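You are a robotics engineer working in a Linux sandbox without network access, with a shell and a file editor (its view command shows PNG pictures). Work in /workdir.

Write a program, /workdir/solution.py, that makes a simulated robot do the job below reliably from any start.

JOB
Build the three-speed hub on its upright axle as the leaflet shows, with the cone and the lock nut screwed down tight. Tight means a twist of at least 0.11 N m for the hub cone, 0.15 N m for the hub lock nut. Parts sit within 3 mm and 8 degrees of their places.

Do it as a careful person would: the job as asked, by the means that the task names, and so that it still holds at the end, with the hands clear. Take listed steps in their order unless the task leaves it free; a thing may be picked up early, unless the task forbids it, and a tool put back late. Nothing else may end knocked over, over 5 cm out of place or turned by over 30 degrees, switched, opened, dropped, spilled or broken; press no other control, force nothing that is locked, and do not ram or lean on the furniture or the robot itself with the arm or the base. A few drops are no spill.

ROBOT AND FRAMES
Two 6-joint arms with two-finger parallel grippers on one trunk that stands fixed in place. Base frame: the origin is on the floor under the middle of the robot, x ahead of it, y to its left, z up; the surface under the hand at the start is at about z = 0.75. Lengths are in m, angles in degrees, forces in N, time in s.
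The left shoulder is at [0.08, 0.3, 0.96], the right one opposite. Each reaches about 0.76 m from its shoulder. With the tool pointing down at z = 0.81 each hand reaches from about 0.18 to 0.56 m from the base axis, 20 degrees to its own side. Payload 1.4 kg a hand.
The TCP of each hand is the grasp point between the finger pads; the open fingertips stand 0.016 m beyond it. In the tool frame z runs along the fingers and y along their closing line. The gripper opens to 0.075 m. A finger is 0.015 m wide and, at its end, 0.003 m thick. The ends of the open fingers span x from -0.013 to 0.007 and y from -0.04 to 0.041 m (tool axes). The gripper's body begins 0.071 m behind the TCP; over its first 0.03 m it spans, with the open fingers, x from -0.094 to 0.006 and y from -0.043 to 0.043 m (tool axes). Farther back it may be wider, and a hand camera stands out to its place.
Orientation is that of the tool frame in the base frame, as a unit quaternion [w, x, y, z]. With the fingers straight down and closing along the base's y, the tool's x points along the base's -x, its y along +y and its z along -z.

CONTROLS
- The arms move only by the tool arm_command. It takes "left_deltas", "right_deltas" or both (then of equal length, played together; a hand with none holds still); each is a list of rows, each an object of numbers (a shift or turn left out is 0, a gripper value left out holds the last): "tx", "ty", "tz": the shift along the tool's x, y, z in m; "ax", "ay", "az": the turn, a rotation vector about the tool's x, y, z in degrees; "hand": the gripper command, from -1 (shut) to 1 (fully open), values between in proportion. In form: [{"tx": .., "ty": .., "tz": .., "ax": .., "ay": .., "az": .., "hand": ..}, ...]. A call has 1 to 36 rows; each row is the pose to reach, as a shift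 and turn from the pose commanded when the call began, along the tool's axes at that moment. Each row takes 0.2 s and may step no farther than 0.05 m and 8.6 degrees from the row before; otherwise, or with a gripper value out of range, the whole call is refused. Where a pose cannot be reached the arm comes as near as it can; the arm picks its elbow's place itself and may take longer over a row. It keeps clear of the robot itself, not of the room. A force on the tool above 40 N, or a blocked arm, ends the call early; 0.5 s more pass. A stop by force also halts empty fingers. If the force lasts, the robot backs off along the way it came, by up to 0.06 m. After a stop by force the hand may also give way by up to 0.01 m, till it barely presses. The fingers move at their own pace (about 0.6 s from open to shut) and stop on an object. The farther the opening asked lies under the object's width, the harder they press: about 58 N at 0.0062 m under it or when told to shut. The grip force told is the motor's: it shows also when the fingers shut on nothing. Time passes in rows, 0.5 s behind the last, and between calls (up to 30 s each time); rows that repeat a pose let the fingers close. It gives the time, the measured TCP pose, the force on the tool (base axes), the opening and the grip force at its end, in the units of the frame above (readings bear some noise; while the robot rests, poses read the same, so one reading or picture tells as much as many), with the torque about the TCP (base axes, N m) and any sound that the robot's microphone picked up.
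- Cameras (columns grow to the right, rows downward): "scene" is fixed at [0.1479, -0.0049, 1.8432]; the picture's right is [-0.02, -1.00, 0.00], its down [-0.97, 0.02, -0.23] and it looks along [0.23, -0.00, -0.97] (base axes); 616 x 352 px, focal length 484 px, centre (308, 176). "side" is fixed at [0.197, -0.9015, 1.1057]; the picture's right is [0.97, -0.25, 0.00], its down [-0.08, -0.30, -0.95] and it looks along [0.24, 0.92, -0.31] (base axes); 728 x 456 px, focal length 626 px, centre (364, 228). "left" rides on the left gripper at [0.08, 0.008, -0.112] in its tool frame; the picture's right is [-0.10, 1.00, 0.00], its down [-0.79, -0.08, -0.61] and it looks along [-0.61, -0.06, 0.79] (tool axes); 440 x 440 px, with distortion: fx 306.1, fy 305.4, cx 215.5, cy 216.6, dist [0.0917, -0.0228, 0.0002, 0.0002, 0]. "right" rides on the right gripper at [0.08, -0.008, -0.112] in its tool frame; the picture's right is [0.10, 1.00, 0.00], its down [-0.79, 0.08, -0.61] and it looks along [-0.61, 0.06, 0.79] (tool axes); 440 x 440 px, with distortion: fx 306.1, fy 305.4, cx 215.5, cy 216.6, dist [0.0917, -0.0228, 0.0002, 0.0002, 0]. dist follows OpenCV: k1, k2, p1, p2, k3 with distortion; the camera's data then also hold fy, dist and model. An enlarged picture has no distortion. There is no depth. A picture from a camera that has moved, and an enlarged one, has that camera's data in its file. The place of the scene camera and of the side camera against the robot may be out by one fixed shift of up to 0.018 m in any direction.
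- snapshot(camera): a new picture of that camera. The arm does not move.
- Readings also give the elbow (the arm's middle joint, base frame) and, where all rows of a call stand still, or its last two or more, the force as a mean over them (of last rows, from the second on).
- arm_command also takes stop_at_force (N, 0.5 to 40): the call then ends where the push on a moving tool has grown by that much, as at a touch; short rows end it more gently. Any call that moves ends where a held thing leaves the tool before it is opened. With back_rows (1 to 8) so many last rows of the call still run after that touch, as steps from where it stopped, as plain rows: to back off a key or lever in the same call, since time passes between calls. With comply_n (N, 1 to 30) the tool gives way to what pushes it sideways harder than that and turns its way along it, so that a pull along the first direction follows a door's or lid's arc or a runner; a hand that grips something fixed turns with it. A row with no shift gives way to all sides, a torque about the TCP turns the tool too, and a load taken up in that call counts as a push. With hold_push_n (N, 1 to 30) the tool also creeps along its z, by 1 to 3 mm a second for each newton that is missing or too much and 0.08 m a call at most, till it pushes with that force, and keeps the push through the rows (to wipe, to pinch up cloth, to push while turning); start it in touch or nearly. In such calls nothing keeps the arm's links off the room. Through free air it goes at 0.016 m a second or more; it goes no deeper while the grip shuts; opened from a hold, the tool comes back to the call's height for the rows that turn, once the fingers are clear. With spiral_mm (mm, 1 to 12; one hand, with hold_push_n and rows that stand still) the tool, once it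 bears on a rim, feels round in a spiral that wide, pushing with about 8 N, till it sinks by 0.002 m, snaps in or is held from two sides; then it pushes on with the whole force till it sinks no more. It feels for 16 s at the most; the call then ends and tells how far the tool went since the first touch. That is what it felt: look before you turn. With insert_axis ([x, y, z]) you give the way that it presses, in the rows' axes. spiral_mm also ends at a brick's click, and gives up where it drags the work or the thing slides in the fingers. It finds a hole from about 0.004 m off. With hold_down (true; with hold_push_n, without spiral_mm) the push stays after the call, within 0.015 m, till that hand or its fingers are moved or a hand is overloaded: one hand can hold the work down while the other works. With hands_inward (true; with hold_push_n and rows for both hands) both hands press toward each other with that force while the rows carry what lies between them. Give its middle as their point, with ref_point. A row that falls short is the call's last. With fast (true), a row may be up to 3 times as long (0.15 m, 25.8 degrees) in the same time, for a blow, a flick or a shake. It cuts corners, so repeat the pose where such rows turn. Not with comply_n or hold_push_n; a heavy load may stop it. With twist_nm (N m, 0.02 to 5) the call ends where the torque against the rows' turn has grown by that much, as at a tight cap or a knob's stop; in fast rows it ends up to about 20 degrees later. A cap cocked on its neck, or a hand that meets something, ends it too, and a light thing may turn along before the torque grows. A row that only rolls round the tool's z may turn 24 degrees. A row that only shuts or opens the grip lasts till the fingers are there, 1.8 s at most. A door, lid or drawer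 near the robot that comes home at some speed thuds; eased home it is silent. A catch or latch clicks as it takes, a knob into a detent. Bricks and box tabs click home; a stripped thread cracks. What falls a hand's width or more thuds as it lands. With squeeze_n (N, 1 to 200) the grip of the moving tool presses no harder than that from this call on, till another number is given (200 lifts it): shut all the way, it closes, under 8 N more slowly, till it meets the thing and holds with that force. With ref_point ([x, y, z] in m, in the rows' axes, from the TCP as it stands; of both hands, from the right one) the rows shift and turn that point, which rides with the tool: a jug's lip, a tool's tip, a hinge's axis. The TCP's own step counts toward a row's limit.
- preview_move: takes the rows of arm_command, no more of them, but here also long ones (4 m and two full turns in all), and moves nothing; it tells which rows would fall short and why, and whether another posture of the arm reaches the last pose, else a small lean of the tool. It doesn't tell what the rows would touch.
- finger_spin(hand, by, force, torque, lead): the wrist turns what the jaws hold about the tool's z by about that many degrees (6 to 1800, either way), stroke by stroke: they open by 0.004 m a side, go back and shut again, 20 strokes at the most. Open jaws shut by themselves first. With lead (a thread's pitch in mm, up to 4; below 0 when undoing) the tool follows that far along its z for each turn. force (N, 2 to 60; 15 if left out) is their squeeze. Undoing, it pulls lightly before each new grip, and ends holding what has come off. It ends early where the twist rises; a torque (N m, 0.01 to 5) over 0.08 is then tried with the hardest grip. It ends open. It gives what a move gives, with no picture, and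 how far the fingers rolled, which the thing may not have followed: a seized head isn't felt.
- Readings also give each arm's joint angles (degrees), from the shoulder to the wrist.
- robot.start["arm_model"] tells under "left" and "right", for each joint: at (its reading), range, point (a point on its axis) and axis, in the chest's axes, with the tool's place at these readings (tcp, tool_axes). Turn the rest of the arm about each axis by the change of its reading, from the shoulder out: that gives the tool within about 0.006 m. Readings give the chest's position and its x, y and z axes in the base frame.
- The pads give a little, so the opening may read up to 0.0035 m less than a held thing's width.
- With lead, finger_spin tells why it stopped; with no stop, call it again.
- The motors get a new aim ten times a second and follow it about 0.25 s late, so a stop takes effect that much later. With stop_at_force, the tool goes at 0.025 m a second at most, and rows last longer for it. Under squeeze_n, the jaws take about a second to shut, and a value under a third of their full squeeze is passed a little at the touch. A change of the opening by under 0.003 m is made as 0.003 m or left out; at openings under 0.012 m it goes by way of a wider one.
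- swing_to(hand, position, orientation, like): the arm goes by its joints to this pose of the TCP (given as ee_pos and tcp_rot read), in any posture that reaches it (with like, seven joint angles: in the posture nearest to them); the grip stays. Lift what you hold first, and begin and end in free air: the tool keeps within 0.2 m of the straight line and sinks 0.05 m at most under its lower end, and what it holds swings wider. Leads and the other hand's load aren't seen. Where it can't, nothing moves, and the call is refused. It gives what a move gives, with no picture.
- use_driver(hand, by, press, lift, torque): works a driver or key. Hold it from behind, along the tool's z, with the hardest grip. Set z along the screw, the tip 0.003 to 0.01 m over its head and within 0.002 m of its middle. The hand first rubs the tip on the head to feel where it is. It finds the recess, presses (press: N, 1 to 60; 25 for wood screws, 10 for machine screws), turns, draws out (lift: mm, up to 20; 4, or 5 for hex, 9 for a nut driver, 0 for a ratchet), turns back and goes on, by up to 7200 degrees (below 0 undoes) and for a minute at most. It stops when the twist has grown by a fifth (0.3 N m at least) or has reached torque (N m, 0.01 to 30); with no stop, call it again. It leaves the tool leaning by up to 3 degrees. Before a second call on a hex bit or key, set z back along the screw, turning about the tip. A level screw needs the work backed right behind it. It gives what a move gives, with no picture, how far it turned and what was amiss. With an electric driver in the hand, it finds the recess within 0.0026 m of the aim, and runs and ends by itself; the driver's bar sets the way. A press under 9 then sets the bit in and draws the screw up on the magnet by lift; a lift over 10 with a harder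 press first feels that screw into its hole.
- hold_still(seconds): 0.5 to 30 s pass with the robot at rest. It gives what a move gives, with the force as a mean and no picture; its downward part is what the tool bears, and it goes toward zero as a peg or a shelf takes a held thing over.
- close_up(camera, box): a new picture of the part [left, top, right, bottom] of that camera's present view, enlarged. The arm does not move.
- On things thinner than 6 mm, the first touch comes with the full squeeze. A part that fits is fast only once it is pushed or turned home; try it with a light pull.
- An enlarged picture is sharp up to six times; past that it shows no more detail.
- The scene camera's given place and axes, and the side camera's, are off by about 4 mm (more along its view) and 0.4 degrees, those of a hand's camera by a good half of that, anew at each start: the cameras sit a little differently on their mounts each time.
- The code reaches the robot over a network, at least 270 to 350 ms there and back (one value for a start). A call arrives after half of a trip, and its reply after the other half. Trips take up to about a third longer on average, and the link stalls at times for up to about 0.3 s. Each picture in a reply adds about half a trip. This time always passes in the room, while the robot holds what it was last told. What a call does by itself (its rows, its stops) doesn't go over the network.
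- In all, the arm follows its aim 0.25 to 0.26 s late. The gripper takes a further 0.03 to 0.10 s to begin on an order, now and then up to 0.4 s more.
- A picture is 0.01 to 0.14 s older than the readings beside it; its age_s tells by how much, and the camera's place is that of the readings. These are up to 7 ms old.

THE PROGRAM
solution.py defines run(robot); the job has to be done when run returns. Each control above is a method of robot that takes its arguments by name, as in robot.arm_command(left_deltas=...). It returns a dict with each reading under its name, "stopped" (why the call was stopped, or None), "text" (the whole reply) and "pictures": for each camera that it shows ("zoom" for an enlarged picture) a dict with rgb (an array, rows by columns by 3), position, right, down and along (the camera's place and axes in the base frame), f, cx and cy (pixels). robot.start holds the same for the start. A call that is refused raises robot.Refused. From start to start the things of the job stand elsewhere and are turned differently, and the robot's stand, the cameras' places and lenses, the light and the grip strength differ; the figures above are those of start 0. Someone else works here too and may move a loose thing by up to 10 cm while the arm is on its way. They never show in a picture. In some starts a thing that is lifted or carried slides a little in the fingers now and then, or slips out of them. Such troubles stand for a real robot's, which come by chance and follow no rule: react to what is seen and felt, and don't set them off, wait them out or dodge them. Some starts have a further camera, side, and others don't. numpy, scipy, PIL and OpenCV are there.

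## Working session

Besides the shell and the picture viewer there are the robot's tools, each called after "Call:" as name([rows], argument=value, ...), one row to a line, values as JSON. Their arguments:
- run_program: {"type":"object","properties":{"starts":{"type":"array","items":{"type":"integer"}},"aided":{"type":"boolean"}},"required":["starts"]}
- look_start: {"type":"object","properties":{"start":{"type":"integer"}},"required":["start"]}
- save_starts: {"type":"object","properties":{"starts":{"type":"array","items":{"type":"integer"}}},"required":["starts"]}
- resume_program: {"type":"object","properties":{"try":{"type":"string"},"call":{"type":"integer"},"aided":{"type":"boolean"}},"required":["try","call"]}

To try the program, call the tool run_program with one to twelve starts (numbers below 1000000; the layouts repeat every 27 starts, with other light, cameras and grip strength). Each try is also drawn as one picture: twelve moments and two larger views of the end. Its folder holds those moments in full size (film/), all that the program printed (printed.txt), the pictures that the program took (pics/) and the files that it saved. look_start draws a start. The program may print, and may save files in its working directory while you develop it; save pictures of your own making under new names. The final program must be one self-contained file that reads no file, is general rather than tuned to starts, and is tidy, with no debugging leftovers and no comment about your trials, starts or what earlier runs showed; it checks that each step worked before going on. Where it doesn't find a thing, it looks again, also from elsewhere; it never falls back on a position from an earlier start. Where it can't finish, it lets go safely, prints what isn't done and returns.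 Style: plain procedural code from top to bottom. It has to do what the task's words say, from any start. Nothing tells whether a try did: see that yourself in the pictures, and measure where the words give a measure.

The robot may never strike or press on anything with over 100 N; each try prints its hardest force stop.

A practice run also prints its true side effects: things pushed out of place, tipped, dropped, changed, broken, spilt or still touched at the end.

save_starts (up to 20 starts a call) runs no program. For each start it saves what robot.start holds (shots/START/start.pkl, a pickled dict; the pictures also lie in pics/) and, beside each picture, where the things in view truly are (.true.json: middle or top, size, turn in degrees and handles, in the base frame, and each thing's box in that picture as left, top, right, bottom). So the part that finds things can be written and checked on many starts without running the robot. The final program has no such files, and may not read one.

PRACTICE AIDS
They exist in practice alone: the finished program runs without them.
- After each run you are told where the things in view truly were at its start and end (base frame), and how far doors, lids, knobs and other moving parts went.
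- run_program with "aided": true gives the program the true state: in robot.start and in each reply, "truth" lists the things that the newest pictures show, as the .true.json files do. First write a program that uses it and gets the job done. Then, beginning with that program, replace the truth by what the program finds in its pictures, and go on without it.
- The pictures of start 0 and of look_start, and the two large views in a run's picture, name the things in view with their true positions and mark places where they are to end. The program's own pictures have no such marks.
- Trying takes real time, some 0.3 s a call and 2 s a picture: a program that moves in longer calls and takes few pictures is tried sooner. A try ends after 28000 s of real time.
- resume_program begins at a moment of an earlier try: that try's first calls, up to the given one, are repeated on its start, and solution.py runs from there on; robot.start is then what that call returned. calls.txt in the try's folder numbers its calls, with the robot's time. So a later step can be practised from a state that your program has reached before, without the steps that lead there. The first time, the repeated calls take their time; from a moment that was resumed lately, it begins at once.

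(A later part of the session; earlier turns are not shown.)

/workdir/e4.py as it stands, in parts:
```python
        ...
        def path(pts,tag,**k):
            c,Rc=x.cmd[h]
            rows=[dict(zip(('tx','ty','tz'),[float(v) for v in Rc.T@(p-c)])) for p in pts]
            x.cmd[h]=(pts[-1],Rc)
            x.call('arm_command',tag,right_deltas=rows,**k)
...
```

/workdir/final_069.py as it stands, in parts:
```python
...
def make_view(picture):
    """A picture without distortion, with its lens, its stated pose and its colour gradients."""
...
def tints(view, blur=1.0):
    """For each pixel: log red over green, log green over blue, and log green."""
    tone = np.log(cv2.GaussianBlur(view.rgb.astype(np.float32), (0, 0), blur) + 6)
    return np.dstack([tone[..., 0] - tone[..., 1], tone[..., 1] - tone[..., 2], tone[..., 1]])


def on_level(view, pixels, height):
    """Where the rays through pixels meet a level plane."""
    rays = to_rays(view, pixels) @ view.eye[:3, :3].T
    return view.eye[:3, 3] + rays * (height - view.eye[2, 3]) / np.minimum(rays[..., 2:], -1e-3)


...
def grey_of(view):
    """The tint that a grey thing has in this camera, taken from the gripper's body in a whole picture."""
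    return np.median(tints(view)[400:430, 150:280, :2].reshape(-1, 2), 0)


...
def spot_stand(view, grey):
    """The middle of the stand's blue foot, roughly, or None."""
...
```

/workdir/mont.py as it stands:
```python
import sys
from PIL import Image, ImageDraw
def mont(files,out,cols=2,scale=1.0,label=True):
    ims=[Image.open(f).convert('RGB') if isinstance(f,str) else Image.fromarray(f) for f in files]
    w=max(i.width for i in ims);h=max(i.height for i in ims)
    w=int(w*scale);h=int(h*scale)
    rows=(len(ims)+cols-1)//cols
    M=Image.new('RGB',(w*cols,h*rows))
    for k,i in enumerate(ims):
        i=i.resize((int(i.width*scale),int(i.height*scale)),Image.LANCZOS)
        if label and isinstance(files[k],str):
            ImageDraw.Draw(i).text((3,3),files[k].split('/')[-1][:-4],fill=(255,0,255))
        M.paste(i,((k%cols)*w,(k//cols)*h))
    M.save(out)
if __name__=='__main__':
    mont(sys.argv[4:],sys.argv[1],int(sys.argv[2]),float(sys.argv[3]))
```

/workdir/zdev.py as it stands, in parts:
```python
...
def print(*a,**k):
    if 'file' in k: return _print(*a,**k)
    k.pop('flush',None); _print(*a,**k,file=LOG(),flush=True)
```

View /workdir/tmp/m.png

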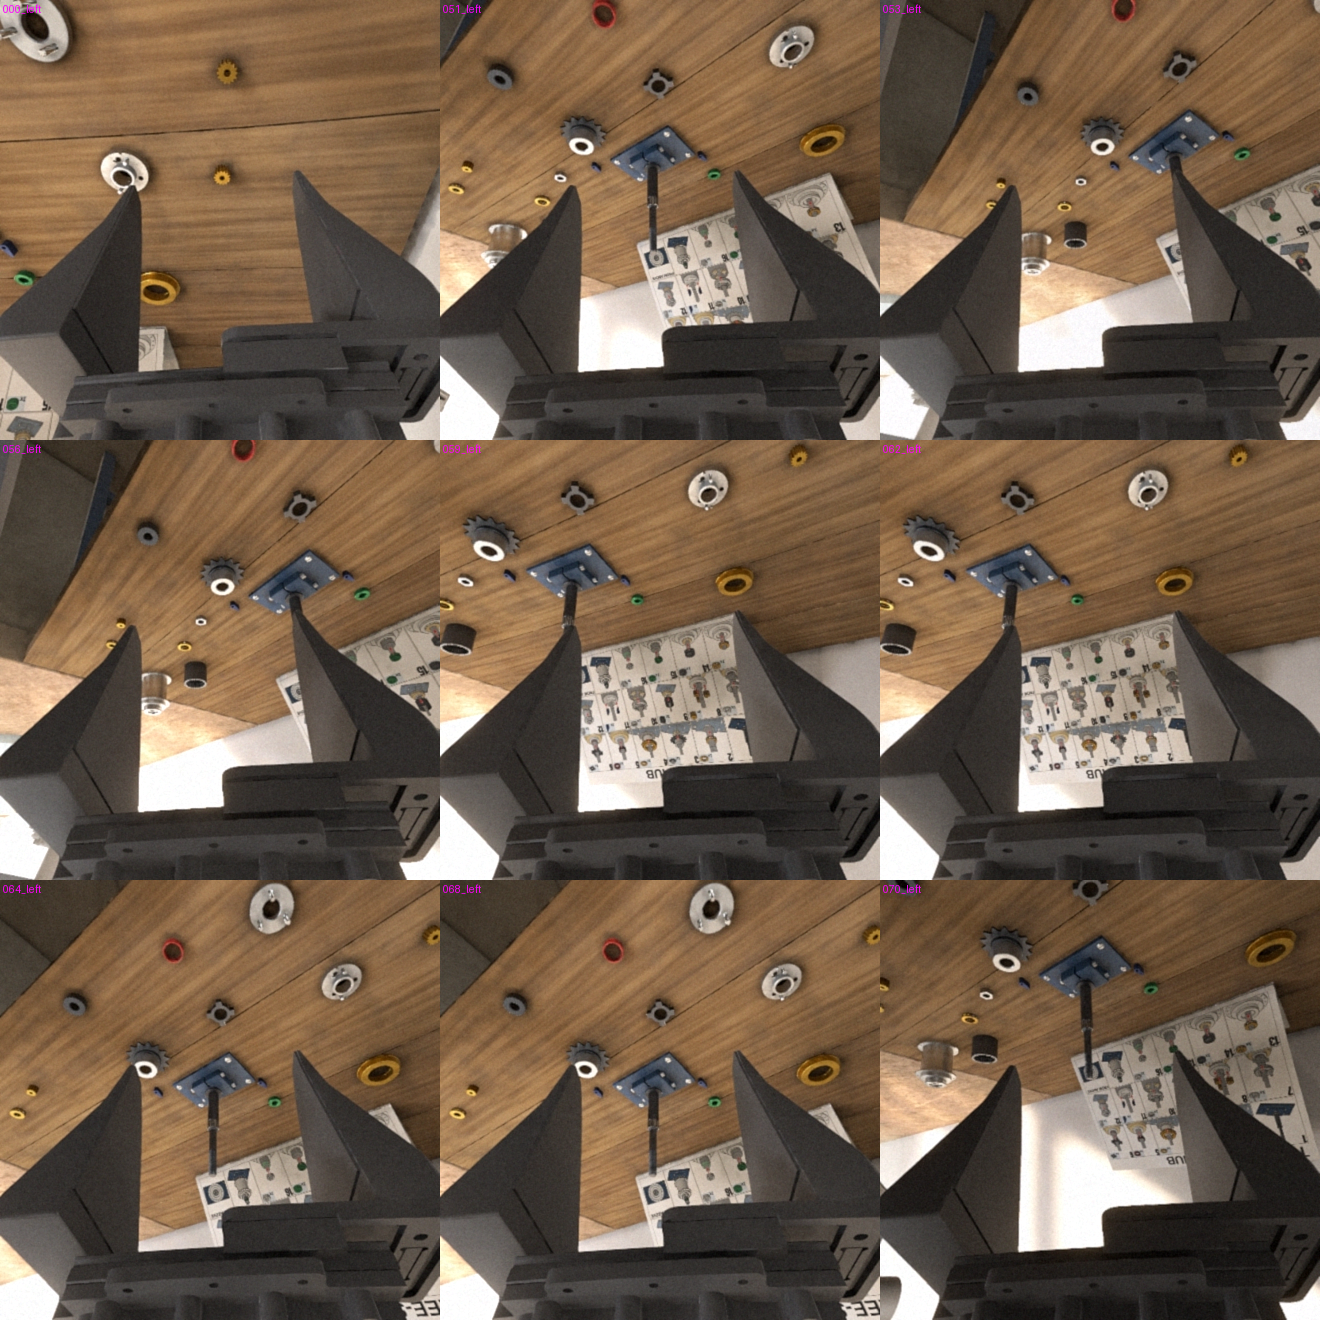

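```bash
cd /workdir; grep -n "def tints" -A8 src/*.py; grep -n "def on_level" -A8 src/*.py; grep -n "def snapshot" -A22 src/d_arm.py; cat runs/069_start524/pics/051_left.json | head -c 900; grep -n "\.grey" src/*.py
```

```text
src/c_vision.py:202:def tints(view, blur=1.0):
src/c_vision.py-203-    """For each pixel: log red over green, log green over blue, and log green."""
src/c_vision.py-204-    tone = np.log(cv2.GaussianBlur(view.rgb.astype(np.float32), (0, 0), blur) + 6)
src/c_vision.py-205-    return np.dstack([tone[..., 0] - tone[..., 1], tone[..., 1] - tone[..., 2], tone[..., 1]])
src/c_vision.py-206-
src/c_vision.py-207-
src/c_vision.py-208-def on_level(view, pixels, height):
src/c_vision.py-209-    """Where the rays through pixels meet a level plane."""
src/c_vision.py-210-    rays = to_rays(view, pixels) @ view.eye[:3, :3].T
src/c_vision.py:208:def on_level(view, pixels, height):
src/c_vision.py-209-    """Where the rays through pixels meet a level plane."""
src/c_vision.py-210-    rays = to_rays(view, pixels) @ view.eye[:3, :3].T
src/c_vision.py-211-    return view.eye[:3, 3] + rays * (height - view.eye[2, 3]) / np.minimum(rays[..., 2:], -1e-3)
220:def snapshot(arm):
221-    return placed(arm, arm.robot.snapshot(camera=arm.side)["pictures"][arm.side])
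222-
223-
224-def close_up(arm, point, field, eye=None):
225-    """An enlarged picture, about field millimetres wide, round a point of the room."""
226-    lens = arm.robot.start["pictures"][arm.side]
227-    size = lens["rgb"].shape[0]
228-    x, y, depth = apply(inverse(tool_now(arm) @ arm.mount if eye is None else eye), point)
229-    half = np.clip(field / 2 * lens["f"] / max(depth, 50), size / 12, size / 2)
230-    middle = np.array([x, y]) / max(depth, 50)
231-    middle = middle * (1 + lens["dist"][0] * (middle @ middle)) * lens["f"] + (lens["cx"], lens["cy"])
232-    middle = np.clip(middle, half, size - half)
233-    return placed(arm, arm.robot.close_up(camera=arm.side, box=np.r_[middle - half, middle + half].tolist())["pictures"]["zoom"])
234-
235-
236-def viewpoint(arm, point, yaw, pitch, distance, rise=-0.3):
237-    """The tool pose from which the camera sees a point at that distance; rise is its place in the picture's height."""
238-    T = tool_pose((0, 0, 0), yaw, pitch)
239-    return pose(point - apply(T @ arm.mount, unit(np.array([0, rise, 1.0])) * distance)) @ T
{"position": [0.216, 0.2145, 1.0733], "right": [0.6066, 0.7945, 0.0297], "down": [0.3974, -0.3354, 0.8541], "along": [0.6886, -0.5064, -0.5191], "f": 306.1, "cx": 215.5, "cy": 216.6, "fy": 305.4, "dist": [0.0917, -0.0228, 0.0002, 0.0002, 0], "model": "radial", "age_s": 0.026}src/f_survey.py:63:    guess = spot_stand(view, arm.grey) if reach > 20 else job.stand
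src/f_survey.py:80:        arm.grey = grey_of(make_view(arm.robot.start["pictures"][arm.side]))
src/g_search.py:14:    tint = (tints(view)[..., :2] - view.arm.grey).astype(np.float32)
src/g_search.py:182:    plain = (apart < 0.11) & (np.linalg.norm((tints(view)[..., :2] - view.arm.grey - WOOD) * (1.5, 1), axis=2) < 0.22)
src/i_handle.py:477:    yellow = cv2.GaussianBlur(view.rgb[..., 1] * np.float32(np.exp(-view.arm.grey[1])) - view.rgb[..., 2], (0, 0), 4)
```

```bash
cd /workdir; cat runs/069_start515/calls.txt | wc -l; tail -n 330 runs/069_start515/calls.txt | awk '{printf "%s:%s ", $1, substr($4,1,5)}'; ls runs/069_start515/pics | tail -5
```

```text
886
557:arm_c 558:arm_c 559:arm_c 560:arm_c 561:arm_c 562:close 563:arm_c 564:arm_c 565:swing 566:arm_c 567:swing 568:arm_c 569:arm_c 570:close 571:arm_c 572:arm_c 573:arm_c 574:arm_c 575:arm_c 576:arm_c 577:arm_c 578:close 579:arm_c 580:arm_c 581:close 582:arm_c 583:arm_c 584:close 585:arm_c 586:arm_c 587:arm_c 588:close 589:close 590:close 591:close 592:arm_c 593:arm_c 594:arm_c 595:arm_c 596:close 597:close 598:arm_c 599:close 600:close 601:arm_c 602:arm_c 603:arm_c 604:arm_c 605:arm_c 606:arm_c 607:arm_c 608:arm_c 609:arm_c 610:close 611:close 612:close 613:close 614:previ 615:previ 616:previ 617:previ 618:previ 619:previ 620:previ 621:close 622:arm_c 623:swing 624:arm_c 625:arm_c 626:close 627:arm_c 628:arm_c 629:arm_c 630:arm_c 631:arm_c 632:arm_c 633:arm_c 634:close 635:arm_c 636:arm_c 637:arm_c 638:arm_c 639:arm_c 640:arm_c 641:close 642:arm_c 643:arm_c 644:arm_c 645:arm_c 646:arm_c 647:arm_c 648:arm_c 649:close 650:arm_c 651:arm_c 652:arm_c 653:arm_c 654:arm_c 655:arm_c 656:arm_c 657:close 658:arm_c 659:arm_c 660:swing 661:arm_c 662:arm_c 663:close 664:arm_c 665:arm_c 666:arm_c 667:arm_c 668:close 669:arm_c 670:arm_c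 671:close 672:arm_c 673:arm_c 674:arm_c 675:close 676:close 677:close 678:close 679:arm_c 680:arm_c 681:close 682:close 683:arm_c 684:arm_c 685:arm_c 686:arm_c 687:arm_c 688:arm_c 689:arm_c 690:arm_c 691:arm_c 692:arm_c 693:arm_c 694:arm_c 695:arm_c 696:arm_c 697:arm_c 698:arm_c 699:arm_c 700:close 701:close 702:close 703:close 704:close 705:close 706:arm_c 707:swing 708:arm_c 709:swing 710:arm_c 711:arm_c 712:close 713:arm_c 714:arm_c 715:close 716:close 717:close 718:close 719:close 720:close 721:arm_c 722:arm_c 723:snaps 724:close 725:previ 726:previ 727:previ 728:previ 729:previ 730:previ 731:previ 732:previ 733:arm_c 734:swing 735:arm_c 736:arm_c 737:close 738:arm_c 739:arm_c 740:arm_c 741:arm_c 742:close 743:arm_c 744:arm_c 745:close 746:arm_c 747:arm_c 748:arm_c 749:arm_c 750:arm_c 751:arm_c 752:arm_c 753:arm_c 754:arm_c 755:arm_c 756:arm_c 757:arm_c 758:snaps 759:close 760:previ 761:previ 762:previ 763:previ 764:arm_c 765:arm_c 766:close 767:close 768:arm_c 769:swing 770:arm_c 771:arm_c 772:close 773:arm_c 774:arm_c 775:arm_c 776:arm_c 777:arm_c 778:arm_c 779:arm_c 780:arm_c 781:arm_c 782:arm_c 783:close 784:arm_c 785:arm_c 786:swing 787:arm_c 788:arm_c 789:close 790:arm_c 791:arm_c 792:arm_c 793:arm_c 794:close 795:arm_c 796:arm_c 797:close 798:arm_c 799:arm_c 800:arm_c 801:close 802:close 803:close 804:close 805:arm_c 806:arm_c 807:arm_c 808:arm_c 809:close 810:close 811:arm_c 812:arm_c 813:close 814:close 815:arm_c 816:arm_c 817:arm_c 818:arm_c 819:arm_c 820:arm_c 821:arm_c 822:arm_c 823:arm_c 824:arm_c 825:close 826:close 827:close 828:close 829:close 830:close 831:arm_c 832:swing 833:arm_c 834:swing 835:arm_c 836:arm_c 837:close 838:arm_c 839:arm_c 840:close 841:close 842:close 843:close 844:close 845:close 846:arm_c 847:arm_c 848:snaps 849:close 850:previ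 851:previ 852:arm_c 853:swing 854:arm_c 855:arm_c 856:close 857:arm_c 858:arm_c 859:arm_c 860:close 861:arm_c 862:arm_c 863:close 864:arm_c 865:arm_c 866:arm_c 867:arm_c 868:arm_c 869:arm_c 870:arm_c 871:arm_c 872:arm_c 873:arm_c 874:arm_c 875:arm_c 876:arm_c 877:arm_c 878:arm_c 879:arm_c 880:arm_c 881:arm_c 882:arm_c 883:arm_c 884:swing 885:arm_c 886:swing 916_zoom.png
920_zoom.json
920_zoom.png
923_zoom.json
923_zoom.png
```

View /workdir/runs/069_start515/film.png

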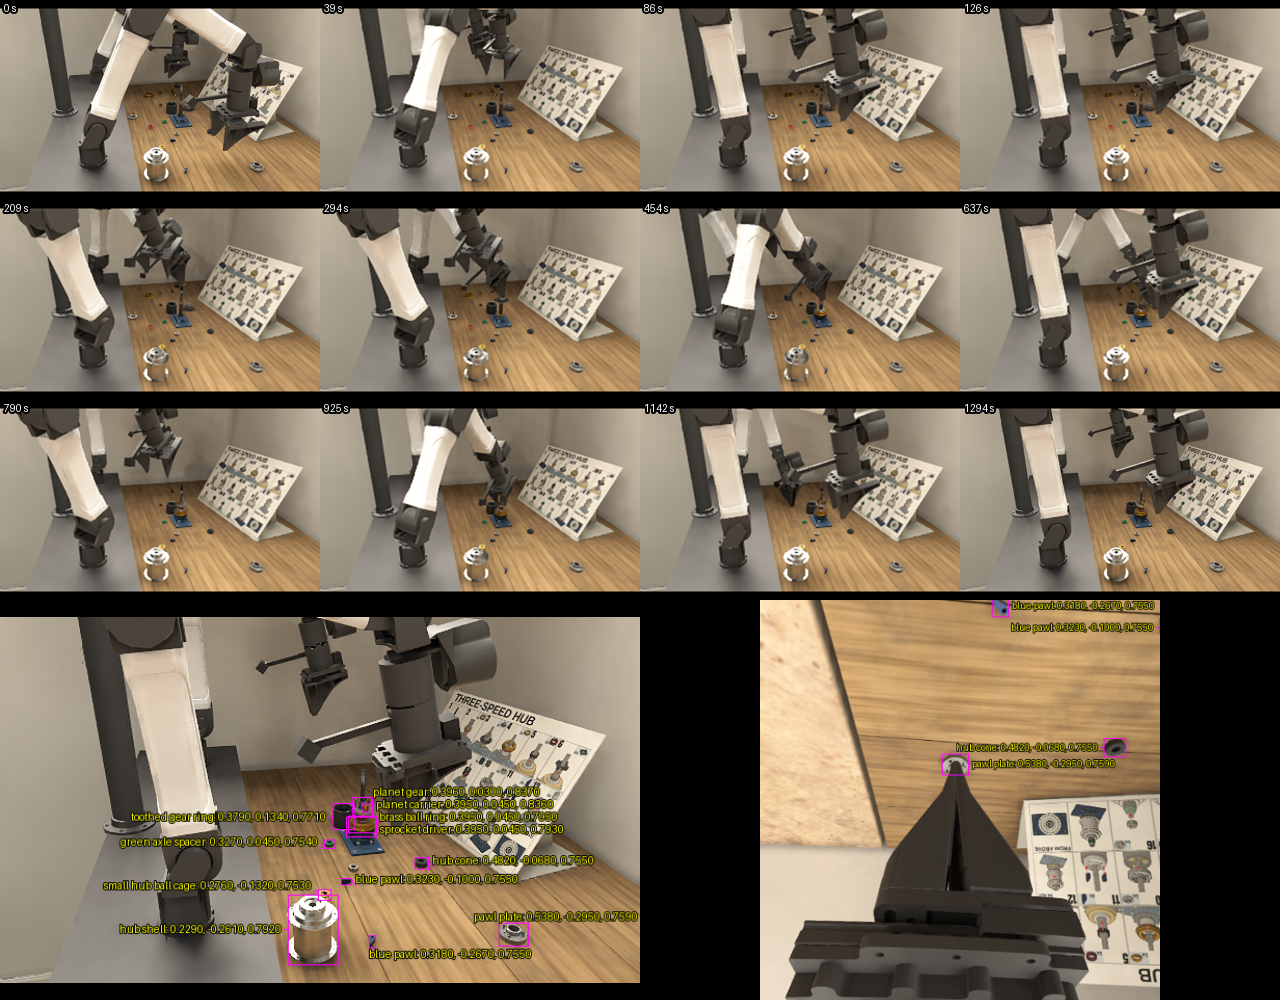

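```bash
cd /workdir; cat > tmp/s1.py <<'E'
import sys,json,glob,numpy as np,cv2
sys.path.insert(0,'/workdir')
import final_069 as S
def load(p):
    d=json.load(open(p[:-4]+'.json')); d['rgb']=cv2.imread(p)[...,::-1].copy(); return d
P='runs/069_start524/pics/'
for side in ('left','right'):
    g=S.grey_of(S.make_view(load(P+f'000_{side}.png'))); print(side,g)
g=S.grey_of(S.make_view(load(P+'000_left.png')))
out=[]
for n in (51,56,62,68,73):
    v=S.make_view(load(P+f'{n:03d}_left.png')); v.eye=v.stated
    t=S.tints(v)[...,:2]-g
    print(n,S.grey_of(v),S.spot_stand(v,g))
    blue=cv2.morphologyEx(((t[...,0]<-0.13)&(t[...,1]<-0.13)).astype(np.uint8),cv2.MORPH_CLOSE,np.ones((9,9)))
    c,l,st,_=cv2.connectedComponentsWithStats(blue)
    for k in 1+np.argsort(-st[1:c,4])[:3]:
        pts=S.on_level(v,np.argwhere(l==k)[:,::-1],S.TABLE+5); lo,hi=np.percentile(pts[:,:2],(1,99),axis=0); print('  ',st[k],(hi-lo).round(),((hi+lo)/2).round(),np.median(t[l==k],0).round(2))
    im=v.rgb[...,::-1].copy(); im[blue>0]=(255,0,255); out.append(im)
cv2.imwrite('tmp/m.png',np.hstack(out[:3]))
E
python3 tmp/s1.py
```

```text
left [0.04404664 0.02568877]
right [0.0881474  0.08303308]
51 [0.05258572 0.03467429] None
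   [186 132  44  43 741] [49. 77.] [489.   4.] [-0.18 -0.2 ]
   [230 239  15   6  46] [23. 38.] [ 758. -126.] [-0.16 -0.15]
56 [0.05576432 0.04315019] [[  1.           0.           0.         493.72098172]
 [  0.           1.           0.         -10.53880032]
 [  0.           0.           1.         750.        ]
 [  0.           0.           0.           1.        ]]
   [264 126  47  43 878] [52. 72.] [494. -11.] [-0.18 -0.19]
   [91 76 11 21 78] [ 6. 29.] [238. -78.] [-0.13 -0.15]
   [102  62   1   2   2] [0. 1.] [233. -45.] [-0.14 -0.14]
62 [0.05026805 0.03394043] None
   [ 101  110   52   41 1000] [49. 79.] [485.   6.] [-0.18 -0.19]
   [291 280  11   7  55] [106.  46.] [1530.   29.] [-0.15 -0.15]
   [153 219  15   5  47] [21. 35.] [ 753. -124.] [-0.14 -0.15]
68 [0.04631269 0.03107131] None
   [190 182  41  26 633] [48. 54.] [487.   2.] [-0.18 -0.2 ]
   [230 291  17   7  62] [24. 41.] [ 754. -130.] [-0.14 -0.15]
   [195 218   3   3   7] [5. 4.] [509. -43.] [-0.14 -0.17]
73 [0.06396389 0.04751647] [[  1.           0.           0.         489.46070796]
 [  0.           1.           0.           9.36501325]
 [  0.           0.           1.         750.        ]
 [  0.           0.           0.           1.        ]]
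   [165  62  60  39 974] [52. 80.] [489.   9.] [-0.2  -0.21]
   [376 226  29   7 154] [204. 106.] [1773.   72.] [-0.16 -0.15]
   [224 174  15   6  40] [20. 39.] [ 764. -131.] [-0.14 -0.15]
```

```bash
cd /workdir; P=runs/069_start515/pics; python3 mont.py tmp/m2.png 7 0.5 $(ls $P/*.png | tail -n 49); sed -n '722,886p' runs/069_start515/calls.txt | awk '{printf "%s:%s:%s ", $1,int($2), substr($4,1,2)}'
```

```text
722:1041:ar 723:1041:sn 724:1042:cl 725:1044:pr 726:1044:pr 727:1045:pr 728:1045:pr 729:1045:pr 730:1046:pr 731:1046:pr 732:1046:pr 733:1050:ar 734:1051:sw 735:1052:ar 736:1056:ar 737:1056:cl 738:1058:ar 739:1059:ar 740:1061:ar 741:1062:ar 742:1062:cl 743:1064:ar 744:1066:ar 745:1066:cl 746:1074:ar 747:1075:ar 748:1076:ar 749:1077:ar 750:1078:ar 751:1079:ar 752:1080:ar 753:1081:ar 754:1082:ar 755:1084:ar 756:1085:ar 757:1088:ar 758:1089:sn 759:1089:cl 760:1092:pr 761:1093:pr 762:1093:pr 763:1093:pr 764:1097:ar 765:1098:ar 766:1099:cl 767:1099:cl 768:1103:ar 769:1104:sw 770:1106:ar 771:1109:ar 772:1109:cl 773:1111:ar 774:1112:ar 775:1113:ar 776:1114:ar 777:1115:ar 778:1116:ar 779:1117:ar 780:1119:ar 781:1121:ar 782:1122:ar 783:1122:cl 784:1124:ar 785:1129:ar 786:1130:sw 787:1131:ar 788:1134:ar 789:1135:cl 790:1136:ar 791:1137:ar 792:1138:ar 793:1140:ar 794:1140:cl 795:1142:ar 796:1143:ar 797:1144:cl 798:1151:ar 799:1154:ar 800:1156:ar 801:1156:cl 802:1157:cl 803:1158:cl 804:1158:cl 805:1161:ar 806:1163:ar 807:1165:ar 808:1168:ar 809:1168:cl 810:1168:cl 811:1171:ar 812:1173:ar 813:1174:cl 814:1174:cl 815:1176:ar 816:1177:ar 817:1178:ar 818:1179:ar 819:1180:ar 820:1181:ar 821:1187:ar 822:1189:ar 823:1192:ar 824:1193:ar 825:1193:cl 826:1194:cl 827:1195:cl 828:1196:cl 829:1196:cl 830:1197:cl 831:1200:ar 832:1201:sw 833:1205:ar 834:1206:sw 835:1209:ar 836:1210:ar 837:1210:cl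 838:1213:ar 839:1215:ar 840:1215:cl 841:1216:cl 842:1216:cl 843:1217:cl 844:1218:cl 845:1219:cl 846:1221:ar 847:1223:ar 848:1224:sn 849:1224:cl 850:1226:pr 851:1226:pr 852:1230:ar 853:1231:sw 854:1232:ar 855:1237:ar 856:1238:cl 857:1239:ar 858:1241:ar 859:1242:ar 860:1242:cl 861:1244:ar 862:1246:ar 863:1246:cl 864:1248:ar 865:1251:ar 866:1252:ar 867:1255:ar 868:1256:ar 869:1258:ar 870:1261:ar 871:1263:ar 872:1265:ar 873:1267:ar 874:1272:ar 875:1273:ar 876:1275:ar 877:1276:ar 878:1277:ar 879:1278:ar 880:1280:ar 881:1281:ar 882:1283:ar 883:1284:ar 884:1285:sw 885:1293:ar 886:1294:sw 
```

View /workdir/tmp/m2.png

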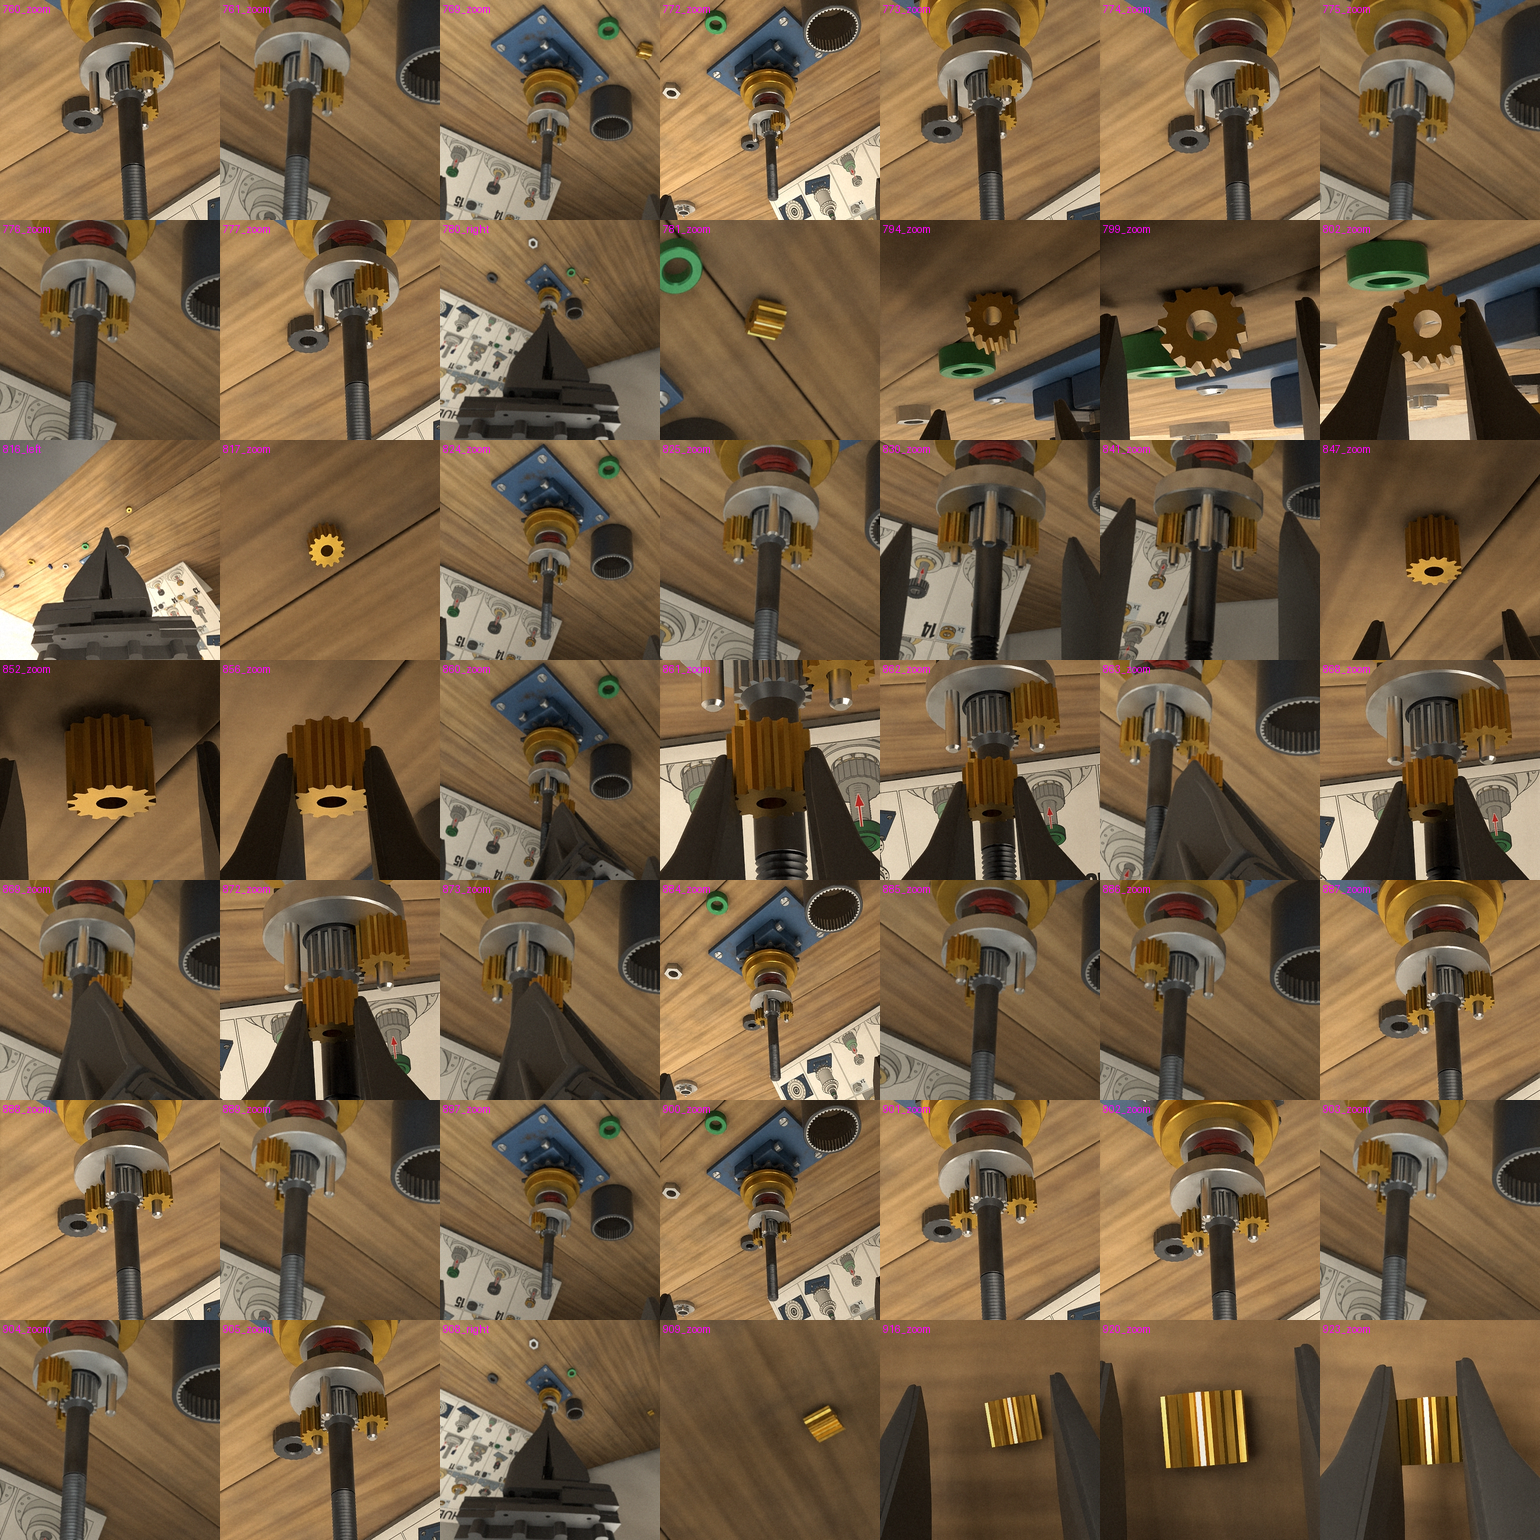

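```bash
cd /workdir; grep -n "^def " src/h_plan.py src/i_handle.py | cut -c1-110; sed -n '/^def seat_of/,/^def choose_way/p' src/h_plan.py | head -150
```

```text
src/h_plan.py:32:def fitted(job, kind):
src/h_plan.py:36:def lying(job, kind):
src/h_plan.py:40:def above_seat(part):
src/h_plan.py:44:def seat_of(job, part):
src/h_plan.py:49:def free_pins(job, kind):
src/h_plan.py:57:def width_of(kind, grip):
src/h_plan.py:64:def hold_of(kind, grip, pitch, lowest=0.0):
src/h_plan.py:76:def line_of_sight(arm):
src/h_plan.py:81:def failed_pick(arm, at, pitch):
src/h_plan.py:86:def best_grips(job, arm, part, at, pitch, grips, most=1, gap=FINGER_GAP, lowest=0.0):
src/h_plan.py:111:def over_seat(job, kind, yaw, grip, height):
src/h_plan.py:122:def base_turn(job, kind, yaw, grip):
src/h_plan.py:133:def turning_cost(job, kind, yaw, grip):
src/h_plan.py:139:def over_hub(job, T, within=45):
src/h_plan.py:143:def perched(job, part):
src/h_plan.py:148:def footing(part):
src/h_plan.py:154:def off_hub(job, points):
src/h_plan.py:158:def best_berths(job, arm, kind, pitch):
src/h_plan.py:172:def choose_way(job, part, at, berths, gap=FINGER_GAP):
src/h_plan.py:193:def awkward(kind):
src/h_plan.py:198:def free_spots(job, part, width=240, most=10):
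src/h_plan.py:211:def picks(job, part, gap, lowest=0.0):
src/h_plan.py:221:def choose_relay(job, part, berths, gap, limit):
src/h_plan.py:241:def hemmed_in(job, part):
src/h_plan.py:249:def choose_rescue(job, part):
src/h_plan.py:257:def lean_after(kind, hold, pitch):
src/h_plan.py:263:def turnover_spot(job, part, way):
src/h_plan.py:276:def choose_turnover(job, part):
src/h_plan.py:295:def tilts(job, part):
src/h_plan.py:314:def can_go_on(job, part, at):
src/h_plan.py:325:def choose_tilting(job, part):
src/h_plan.py:344:def around_hub(job, arm, part):
src/h_plan.py:350:def can_straddle(job, arm, part, yaw, pitch, points):
src/h_plan.py:355:def swing_range(job, arm, part, pitch):
src/h_plan.py:366:def choose_swing(job, part, least=30):
src/h_plan.py:375:def choose_lift_off(job, part):
src/i_handle.py:3:def screens_near(job, point, *without):
src/i_handle.py:10:def look_at_part(job, arm, part, reach):
src/i_handle.py:28:def tilt_freedom(kind):
src/i_handle.py:33:def look_in_hand(job, arm):
src/i_handle.py:55:def aim_past(arm, goal, change):
src/i_handle.py:62:def steer(arm, goal, within, tries=3):
src/i_handle.py:75:def home_in(arm, goal, within, aside=4.5):
src/i_handle.py:93:def close_on(job, arm, part, hold, width):
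src/i_handle.py:123:def roomy_opening(job, part, way, T):
src/i_handle.py:133:def take(job, part, way):
src/i_handle.py:169:def held_pose(arm):
src/i_handle.py:173:def held_height(arm):
src/i_handle.py:177:def ease(arm):
src/i_handle.py:184:def let_go(arm):
src/i_handle.py:193:def lower(arm, height, step, guided=0.0, press=12.0):
src/i_handle.py:211:def wiggle(arm, middle, radius, twist=0.0):
src/i_handle.py:219:def work_down(arm, height, step, guided=0.0, near=0.0):
src/i_handle.py:236:def put_down(job, arm, at):
src/i_handle.py:250:def roll_over(arm, ahead):
src/i_handle.py:262:def lower_to_table(arm):
src/i_handle.py:267:def stand_up(job, part, way):
src/i_handle.py:282:def tilt_up(job, part):
src/i_handle.py:312:def find_post(job, arm):
src/i_handle.py:324:def make_room(job, arm, goal):
src/i_handle.py:331:def at_post(arm):
src/i_handle.py:335:def watch(job, arm):
src/i_handle.py:348:def upright(over, height, like):
src/i_handle.py:353:def set_pose(job, part, T):
src/i_handle.py:361:def measure(job, arm, base=None):
src/i_handle.py:399:def line_up(job, arm, height, tolerance, offset=np.zeros(6)):
src/i_handle.py:418:def deepest(job, arm):
src/i_handle.py:429:def thread_on(job, arm, gate, tolerance):
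src/i_handle.py:436:def hook_on(job, arm, gate, tolerance):
src/i_handle.py:449:def pass_gate(job, arm, gate, tolerance):
src/i_handle.py:461:def bring_home(job, arm, gates):
src/i_handle.py:474:def turn_by_planets(view, T):
src/i_handle.py:481:def look_at_hub(job, arm, part, rise=2.0, twist=5.0):
src/i_handle.py:516:def look_for_perch(job, part):
src/i_handle.py:538:def grip_pose(arm, part, yaw, pitch):
src/i_handle.py:543:def grip_on_axle(arm, part, yaw, pitch, squeeze):
src/i_handle.py:560:def swing(arm, part, pitch, first, last, lead=0.0, **options):
src/i_handle.py:568:def straddle(job, way, part, yaw):
src/i_handle.py:581:def bear_down(arm, depth):
src/i_handle.py:586:def stroke(job, way, part, first, last, squeeze, lead=0.0, **options):
src/i_handle.py:601:def doorway(way, yaw):
src/i_handle.py:607:def leave_hub(job, way, part, yaw):
src/i_handle.py:613:def turn_on_axle(job, part, angle):
src/i_handle.py:631:def screw_down(job, part):
def seat_of(job, part):
    """A pose on the axle or pin that takes a part."""
    return job.stand if part.base is None else part.base.pose @ part.seat


def free_pins(job, kind):
    """The part whose pins take this kind, and the free seats on it."""
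    if kind.name not in PINNED:
        return None, []
    base, seats = PINNED[kind.name]
    return fitted(job, base)[0], [seat for seat in seats if not any(part.seat is seat for part in fitted(job, kind))]


def width_of(kind, grip):
    """How wide a part is between the fingers. A pawl is narrow across, and a part on its side may be taken by its faces."""
    if abs(wrap(grip, 180)) < 45:
        return 8.0 if kind is PAWL else kind.width
    return kind.proper.height if kind.proper in REVERSIBLE else kind.width


def hold_of(kind, grip, pitch, lowest=0.0):
    """The tool's pose in a part's frame: the pads' lowest corner at the foot of the band, the part amid the pads."""
    low, high = max(kind.band[0], lowest), kind.band[1]
    slope, rise = np.tan(np.radians(pitch)), 13 * np.sin(np.radians(pitch))
    level = min(5, (high - low) / 2 + 1) + min(0, rise)
    front = level / slope if level < rise else 13 * np.cos(np.radians(pitch)) + (level - rise) * np.tan(np.radians(30 - pitch))
    back = level / slope if level < 0 else -level * slope
    T = tool_pose((0, 0, 0), grip, pitch)
    foot = (kind.grasp, 0, low - min(0, rise)) + kind.aside * toward(grip + 90)
    return pose(foot - toward(grip) * (front + back) / 2 - apply(T, (6, 0, 15))) @ T


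def line_of_sight(arm):
    eye = arm.stated_mount[:3, 3]
    return convex(np.r_[box(*[(-3, 3)] * 3) + eye, box(*[(-5, 5)] * 3) + 0.3 * eye + (0, 0, 6)])


def failed_pick(arm, at, pitch):
    """What job.tried holds for each time that a hand failed to take a part from about there."""
    return arm.side, pitch, *np.round(at[:2, 3] / 30)


def best_grips(job, arm, part, at, pitch, grips, most=1, gap=FINGER_GAP, lowest=0.0):
    """The grips by which the arm can take a part that lies at a pose, the most natural first, with their costs.

    The fingers come down with that gap to the part, no lower than lowest, and need about as much room on their outside.
    """
    if arm.outward * at[1, 3] < -CROSSING or job.tried.count(failed_pick(arm, at, pitch)) >= 2:
        return []
    points = obstacles(job, arm, part, parking_pose(other_arm(job, arm)))
    points = points[(np.linalg.norm(points[:, :2] - at[:2, 3], axis=1) < 230) & (points[:, 2] > TABLE + lowest - 0.3)]
    turns = {grip: abs(wrap(heading(at[:, 0]) + grip - bearing(arm, at[:3, 3]))) for grip in grips}
    found, sight = [], line_of_sight(arm)
    for grip in sorted((grip for grip in grips if turns[grip] < 115), key=turns.get):
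        if len(found) >= most and turns[grip] / 40 > sorted(found)[most - 1][0]:
            break
        T = at @ hold_of(part.kind, grip, pitch, lowest)
        solids = gripper_solids(width_of(part.kind, grip) + 2 * gap) + ((WRIST_MOTOR,) if pitch < -5 else ())
        room = clearance(job, T, (sight,), points, floor=False) + 2
        for height in (0, 15, 40, 80):
            room = min(room, clearance(job, raised(T, height), solids, points, floor=False)) if room > gap - 1.5 else room
        near_trunk = min(distance_to(TRUNK[0], apply(T, solid.corners)).min() for solid in solids) < 25
        if room > gap - 1.5 and reaches(arm, T) and reaches(arm, raised(T, 45)) and not (near_trunk and meets_body(arm, T)):
            found.append((turns[grip] / 40 + max(0, 10 - room) / 3 + stretch(arm, T) / 9, grip))
    return sorted(found)[:most]


def over_seat(job, kind, yaw, grip, height):
    """A part's pose at a height over its seat, when the hand holds it by grip and heads along yaw. Pins are on the near side."""
    T = spin(yaw - grip)
    if kind is PAWL:
        T = T @ inverse(PINNED[kind.name][1][0])
        T = pose(-T[:3, 3]) @ spin(yaw - grip)
    if kind is PLANET:
        T = pose(-np.hypot(*PLANET_PINS[0][:2, 3]) * toward(yaw)) @ T
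    return pose((*job.stand[:2, 3], TABLE + height - T[2, 3])) @ T


def base_turn(job, kind, yaw, grip):
    """The least turn of the pins' bearer that brings a free seat under a part brought along yaw, and that seat."""
    base, seats = free_pins(job, kind)
    T = inverse(job.stand) @ over_seat(job, kind, yaw, grip, 0)
    places = [inverse(job.stand) @ base.pose @ seat for seat in seats]
    pointer = 3 if kind is PLANET else 0
    turns = [wrap(heading(T[:, pointer]) - heading(place[:, pointer])) for place in places]
    best = int(np.argmin(np.abs(turns)))
    return turns[best], seats[best]


def turning_cost(job, kind, yaw, grip):
    """The cost of turning the pins' bearer for a part. For the plate it can't be turned: the gear ring covers it by then."""
    turn = abs(base_turn(job, kind, yaw, grip)[0]) if kind.name in PINNED else 0
    return 0 if turn <= 6 else np.inf if kind is PLATE else 1.5 + turn / 120


def over_hub(job, T, within=45):
    return np.linalg.norm(T[:2, 3] - job.stand[:2, 3]) < within


def perched(job, part):
    """Tells whether a part with a wide bore rests on the hub leaning or off the axle's line."""
    return part.kind.name in GUIDES and (lean_of(part.pose) > 5 or not over_hub(job, part.pose, 3))


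def footing(part):
    """The unturned frame in which a part on the hub is taken. It leans only where the part clearly does."""
    lean = turn_of(part.pose @ spin(-heading(part.pose[:, 0])))
    return pose(middle_of(part) - (part.kind.middle, 0, 0), lean * (lean_of(part.pose) > 5))


def off_hub(job, points):
    return points[np.linalg.norm(points[:, :2] - job.stand[:2, 3], axis=1) > 40]


def best_berths(job, arm, kind, pitch):
    """The headings along which the arm can bring a part to its seat, the best watched first, with their costs."""
    watcher, gates = other_arm(job, arm), GATES[kind.name]
    points, solids = off_hub(job, obstacles(job, arm, None, watcher.post)), gripper_solids(kind.width + 2 * FINGER_GAP)
    heights = gates[0][0] + 14, max(gates[-1][0] - 5, SEATS[kind.name])
    natural, found = bearing(arm, job.stand[:3, 3]), []
    for yaw in natural + np.arange(-50, 51, 10):
        poses = [over_seat(job, kind, yaw, 90, height) @ hold_of(kind, 90, pitch) for height in heights]
        if all(reaches(arm, T) for T in poses) and min(clearance(job, T, solids, points) for T in poses) > 3:
            crossing = abs(yaw - yaw_of(watcher.post))
            found.append((abs(crossing - 55) / 20 + abs(yaw - natural) / 40 + stretch(arm, poses[0]) / 7, yaw))
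    return sorted(found)


def choose_way(job, part, at, berths, gap=FINGER_GAP):
```

```bash
cd /workdir; sed -n '/turning things about the axle/,$p' src/i_handle.py; sed -n '/^def look_at_hub/,/^def /p' src/i_handle.py
```

```text
# ---------------------------------------------------------------- turning things about the axle

def grip_pose(arm, part, yaw, pitch):
    """The tool's pose for a part on the axle: a little high, to stay off what is under it."""
    return inverse(arm.bias) @ raised(footing(part), 1) @ hold_of(part.kind, yaw, pitch)


def grip_on_axle(arm, part, yaw, pitch, squeeze):
    """Shuts the fingers on a part that sits on the axle; higher up, if they catch something wider below it."""
    kind, opening, goal = part.kind, arm.opening, grip_pose(arm, part, yaw, pitch)
    width = width_of(kind, yaw - heading(part.pose[:, 0]))
    for _ in range(4):
        steer(arm, goal, 1.5)
        if abs(goal[2, 3] - tool_now(arm)[2, 3]) > 1.8:
            home_in(arm, goal, 1.5, 0)
        set_fingers(arm, 0, squeeze_n=squeeze)
        note("grip", arm.width, arm.reply[arm.side + "_grasp_force"], arm.reply[arm.side + "_ft_torque"])
        if -4.5 < arm.width - width < (1.2 if kind is NUT else 3):
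            return
        goal = raised(goal, 1.5 if arm.width > width else -1)
        set_fingers(arm, opening)
    raise Trouble(f"the fingers missed the {kind.name}")


def swing(arm, part, pitch, first, last, lead=0.0, **options):
    """Swings the hand about the axle from one heading to another, sinking by lead for each turn clockwise."""
    offset = arm.aim[:3, 3] - grip_pose(arm, part, first, pitch)[:3, 3]
    yaws = np.linspace(first, last, int(np.ceil(abs(last - first) / 7.5)) + 1)
    poses = [pose(offset * (0, 0, 1) + UP * lead * (yaw - first) / 360) @ grip_pose(arm, part, yaw, pitch) for yaw in yaws]
    return follow(arm, between(arm, arm.aim, poses[1], 20, 8)[:-1] + poses[1:], **options) if len(poses) > 1 else True


def straddle(job, way, part, yaw):
    """Brings the open fingers down on both sides of a part that sits on the axle."""
    arm, kind = way.arm, part.kind
    park(job, other_arm(job, arm))
    set_fingers(arm, width_of(kind, yaw - heading(part.pose[:, 0])) + 2 * (FINGER_GAP if kind in (PLANET, PAWL) else SWING_GAP))
    arm.bias = np.eye(4)
    above = min(kind.height - kind.band[0] + 8, 14)
    travel(job, arm, raised(grip_pose(arm, part, yaw, way.pitch), above))
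    look_at_hub(job, arm, part)
    steer(arm, raised(grip_pose(arm, part, yaw, way.pitch), above - 4), 1.5, 2)
    move(arm, raised(arm.aim, 5 - above), step=5, settle=0)


def bear_down(arm, depth):
    """Aims the tool below its place, so that a part that has not yet taken its thread is not lifted off while it is turned."""
    move(arm, raised(arm.aim, min(0, tool_now(arm)[2, 3] - depth - arm.aim[2, 3])), settle=0)


def stroke(job, way, part, first, last, squeeze, lead=0.0, **options):
    """Grips a part on the axle, turns it, and lets it go. Returns the turn, and whether a growing twist ended it."""
    arm, kind = way.arm, part.kind
    grip_on_axle(arm, part, first, way.pitch, squeeze)
    if lead and above_seat(part) > 5:
        bear_down(arm, 5)
    start = yaw_of(tool_now(arm))
    swing(arm, part, way.pitch, first, last, lead, **options)
    turned, stopped = wrap(yaw_of(tool_now(arm)) - start), "torque grew" in (arm.reply["stopped"] or "")
    note("stroke", turned, arm.reply[arm.side + "_ft_torque"], arm.reply[arm.side + "_force"], arm.width, difference(tool_now(arm), arm.aim), arm.reply["stopped"])
    set_fingers(arm, kind.width + 2 * SWING_GAP)
    set_pose(job, part, raised(part.pose, lead * turned / 360) @ spin(turned))
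    return turned, stopped


def doorway(way, yaw):
    """The heading nearest to yaw along which the hand has reach to spare for coming to the hub and leaving it."""
    middle = (way.low + way.high) / 2
    return float(np.clip(yaw, middle - 25, middle + 25))


def leave_hub(job, way, part, yaw):
    swing(way.arm, part, way.pitch, yaw, doorway(way, yaw))
    move(way.arm, raised(way.arm.aim, 16), step=8, settle=0)
    park(job, way.arm)


def turn_on_axle(job, part, angle):
    """Turns the carrier or the pawl plate by its rim."""
    way, goal = choose_swing(job, part), heading(part.pose[:, 0]) + angle
    middle = (way.low + way.high) / 2
    at = doorway(way, middle - angle / 2)
    straddle(job, way, part, at)
    for _ in range(8):
        left = wrap(goal - heading(part.pose[:, 0]))
        if abs(left) < 5:
            break
        half = np.clip(left, way.low - way.high, way.high - way.low) / 2
        swing(way.arm, part, way.pitch, at, middle - half)
        stroke(job, way, part, middle - half, middle + half, 15)
        at = middle + half
        look_at_hub(job, way.arm, part, 0, 10)
    leave_hub(job, way, part, at)


def screw_down(job, part):
    """Screws the cone or the nut down, stroke by stroke, until it withstands the twist in two strokes running."""
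    way, kind = choose_swing(job, part), part.kind
    note("swing", way.arm.side, way.pitch, way.low, way.high)
    at, tight = doorway(way, way.high), 0
    straddle(job, way, part, at)
    for _ in range(int(10 * 360 / min(way.high - way.low - 30, 120)) + 4):
        first = way.high - ((way.high - heading(part.pose[:, 0])) % 60 if kind is NUT else 0)
        swing(way.arm, part, way.pitch, at, first)
        turned, stopped = stroke(job, way, part, first, way.low, 32, LEAD, twist_nm=TWISTS[kind.name])
        at = first + turned
        look_at_hub(job, way.arm, part, 1.5, 30)
        tight = tight + 1 if stopped and (not tight or turned > -50) else int(stopped)
        if tight == 2:
            break
    leave_hub(job, way, part, at)
    if tight < 2:
        raise Trouble(f"the {kind.name} does not come tight")
def look_at_hub(job, arm, part, rise=2.0, twist=5.0):
    """Measures a part on the hub against the axle, searching within rise and twist. Returns the share of its edges found."""
    kind, other = part.kind, other_arm(job, arm)
    focus = apply(part.pose, (kind.middle, 0, kind.height / 2 + 8))
    view = close_up(arm, focus, max(2 * kind.radius, kind.height + 2 * rise) + 40)
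    riders = [rider for rider in job.parts if rider.fitted and rider.base is part]
    screens = screens_near(job, focus, part, *riders)[:-1] + [(gripper_solids(other.width, 0.8), tool_now(other))]
    spread = np.r_[0.4, 0.4, 2, 1, 1, 4 if kind.period else 0.01, np.full(3, 0.4 if at_post(arm) else 1.5)]
    bias = arm.bias if at_post(arm) else np.eye(4)
    lowest = TABLE + SEATS[kind.name]
    guess = part.pose if perched(job, part) else upright(seat_of(job, part), max(part.pose[2, 3], lowest) - TABLE, part.pose)
    if kind is CARRIER and fitted(job, GEAR_RING):
        guess, twist = guess @ spin(turn_by_planets(view, inverse(bias @ view.eye) @ guess)), 5
        note("planets", heading(guess[:, 0]) % 120)

    def layout(x, start):
        back = inverse(pose(x[6:]) @ bias @ view.eye)
        shapes = [(kind.shape, back @ nudged(start, x[:6])), (AXLE, back @ job.stand)]
        covers = [(shape, back @ T) for shape, T in screens] + [view.hand]
        covers += [(rider.kind.shape, shapes[0][1] @ inverse(part.pose) @ rider.pose) for rider in riders]
        return [(view, shape, T, covers + [shapes[1 - k]]) for k, (shape, T) in enumerate(shapes)]

    twist = min(twist, kind.period / 2)
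    starts = [raised(guess, z) @ spin(turn) for z in np.arange(-(rise // 1.5), rise // 1.5 + 1) * 1.5
              for turn in np.arange(-(twist // 5), twist // 5 + 1) * 5 if guess[2, 3] + z > lowest - 1.6]
    starts = sorted(starts, key=lambda start: -edge_score(*layout(np.zeros(9), start)[0]))[:2]
    fits = [(start, *fit_edges(lambda x: layout(x, start), spread)) for start in starts]
    start, x, _, found = max(fits, key=lambda fit: fit[3][0])
    note("hub", layout(x, start), kind.name, np.r_[difference(nudged(start, x[:6]), job.stand)[:3], lean_of(nudged(start, x[:6])), heading(nudged(start, x[:6])[:, 0])], x[6:], np.array(found))
    if found[0] > 0.35:
        arm.bias = bias if at_post(arm) else pose(x[6:])
        set_pose(job, part, nudged(start, x[:6]))
    return found[0]


def look_for_perch(job, part):
```

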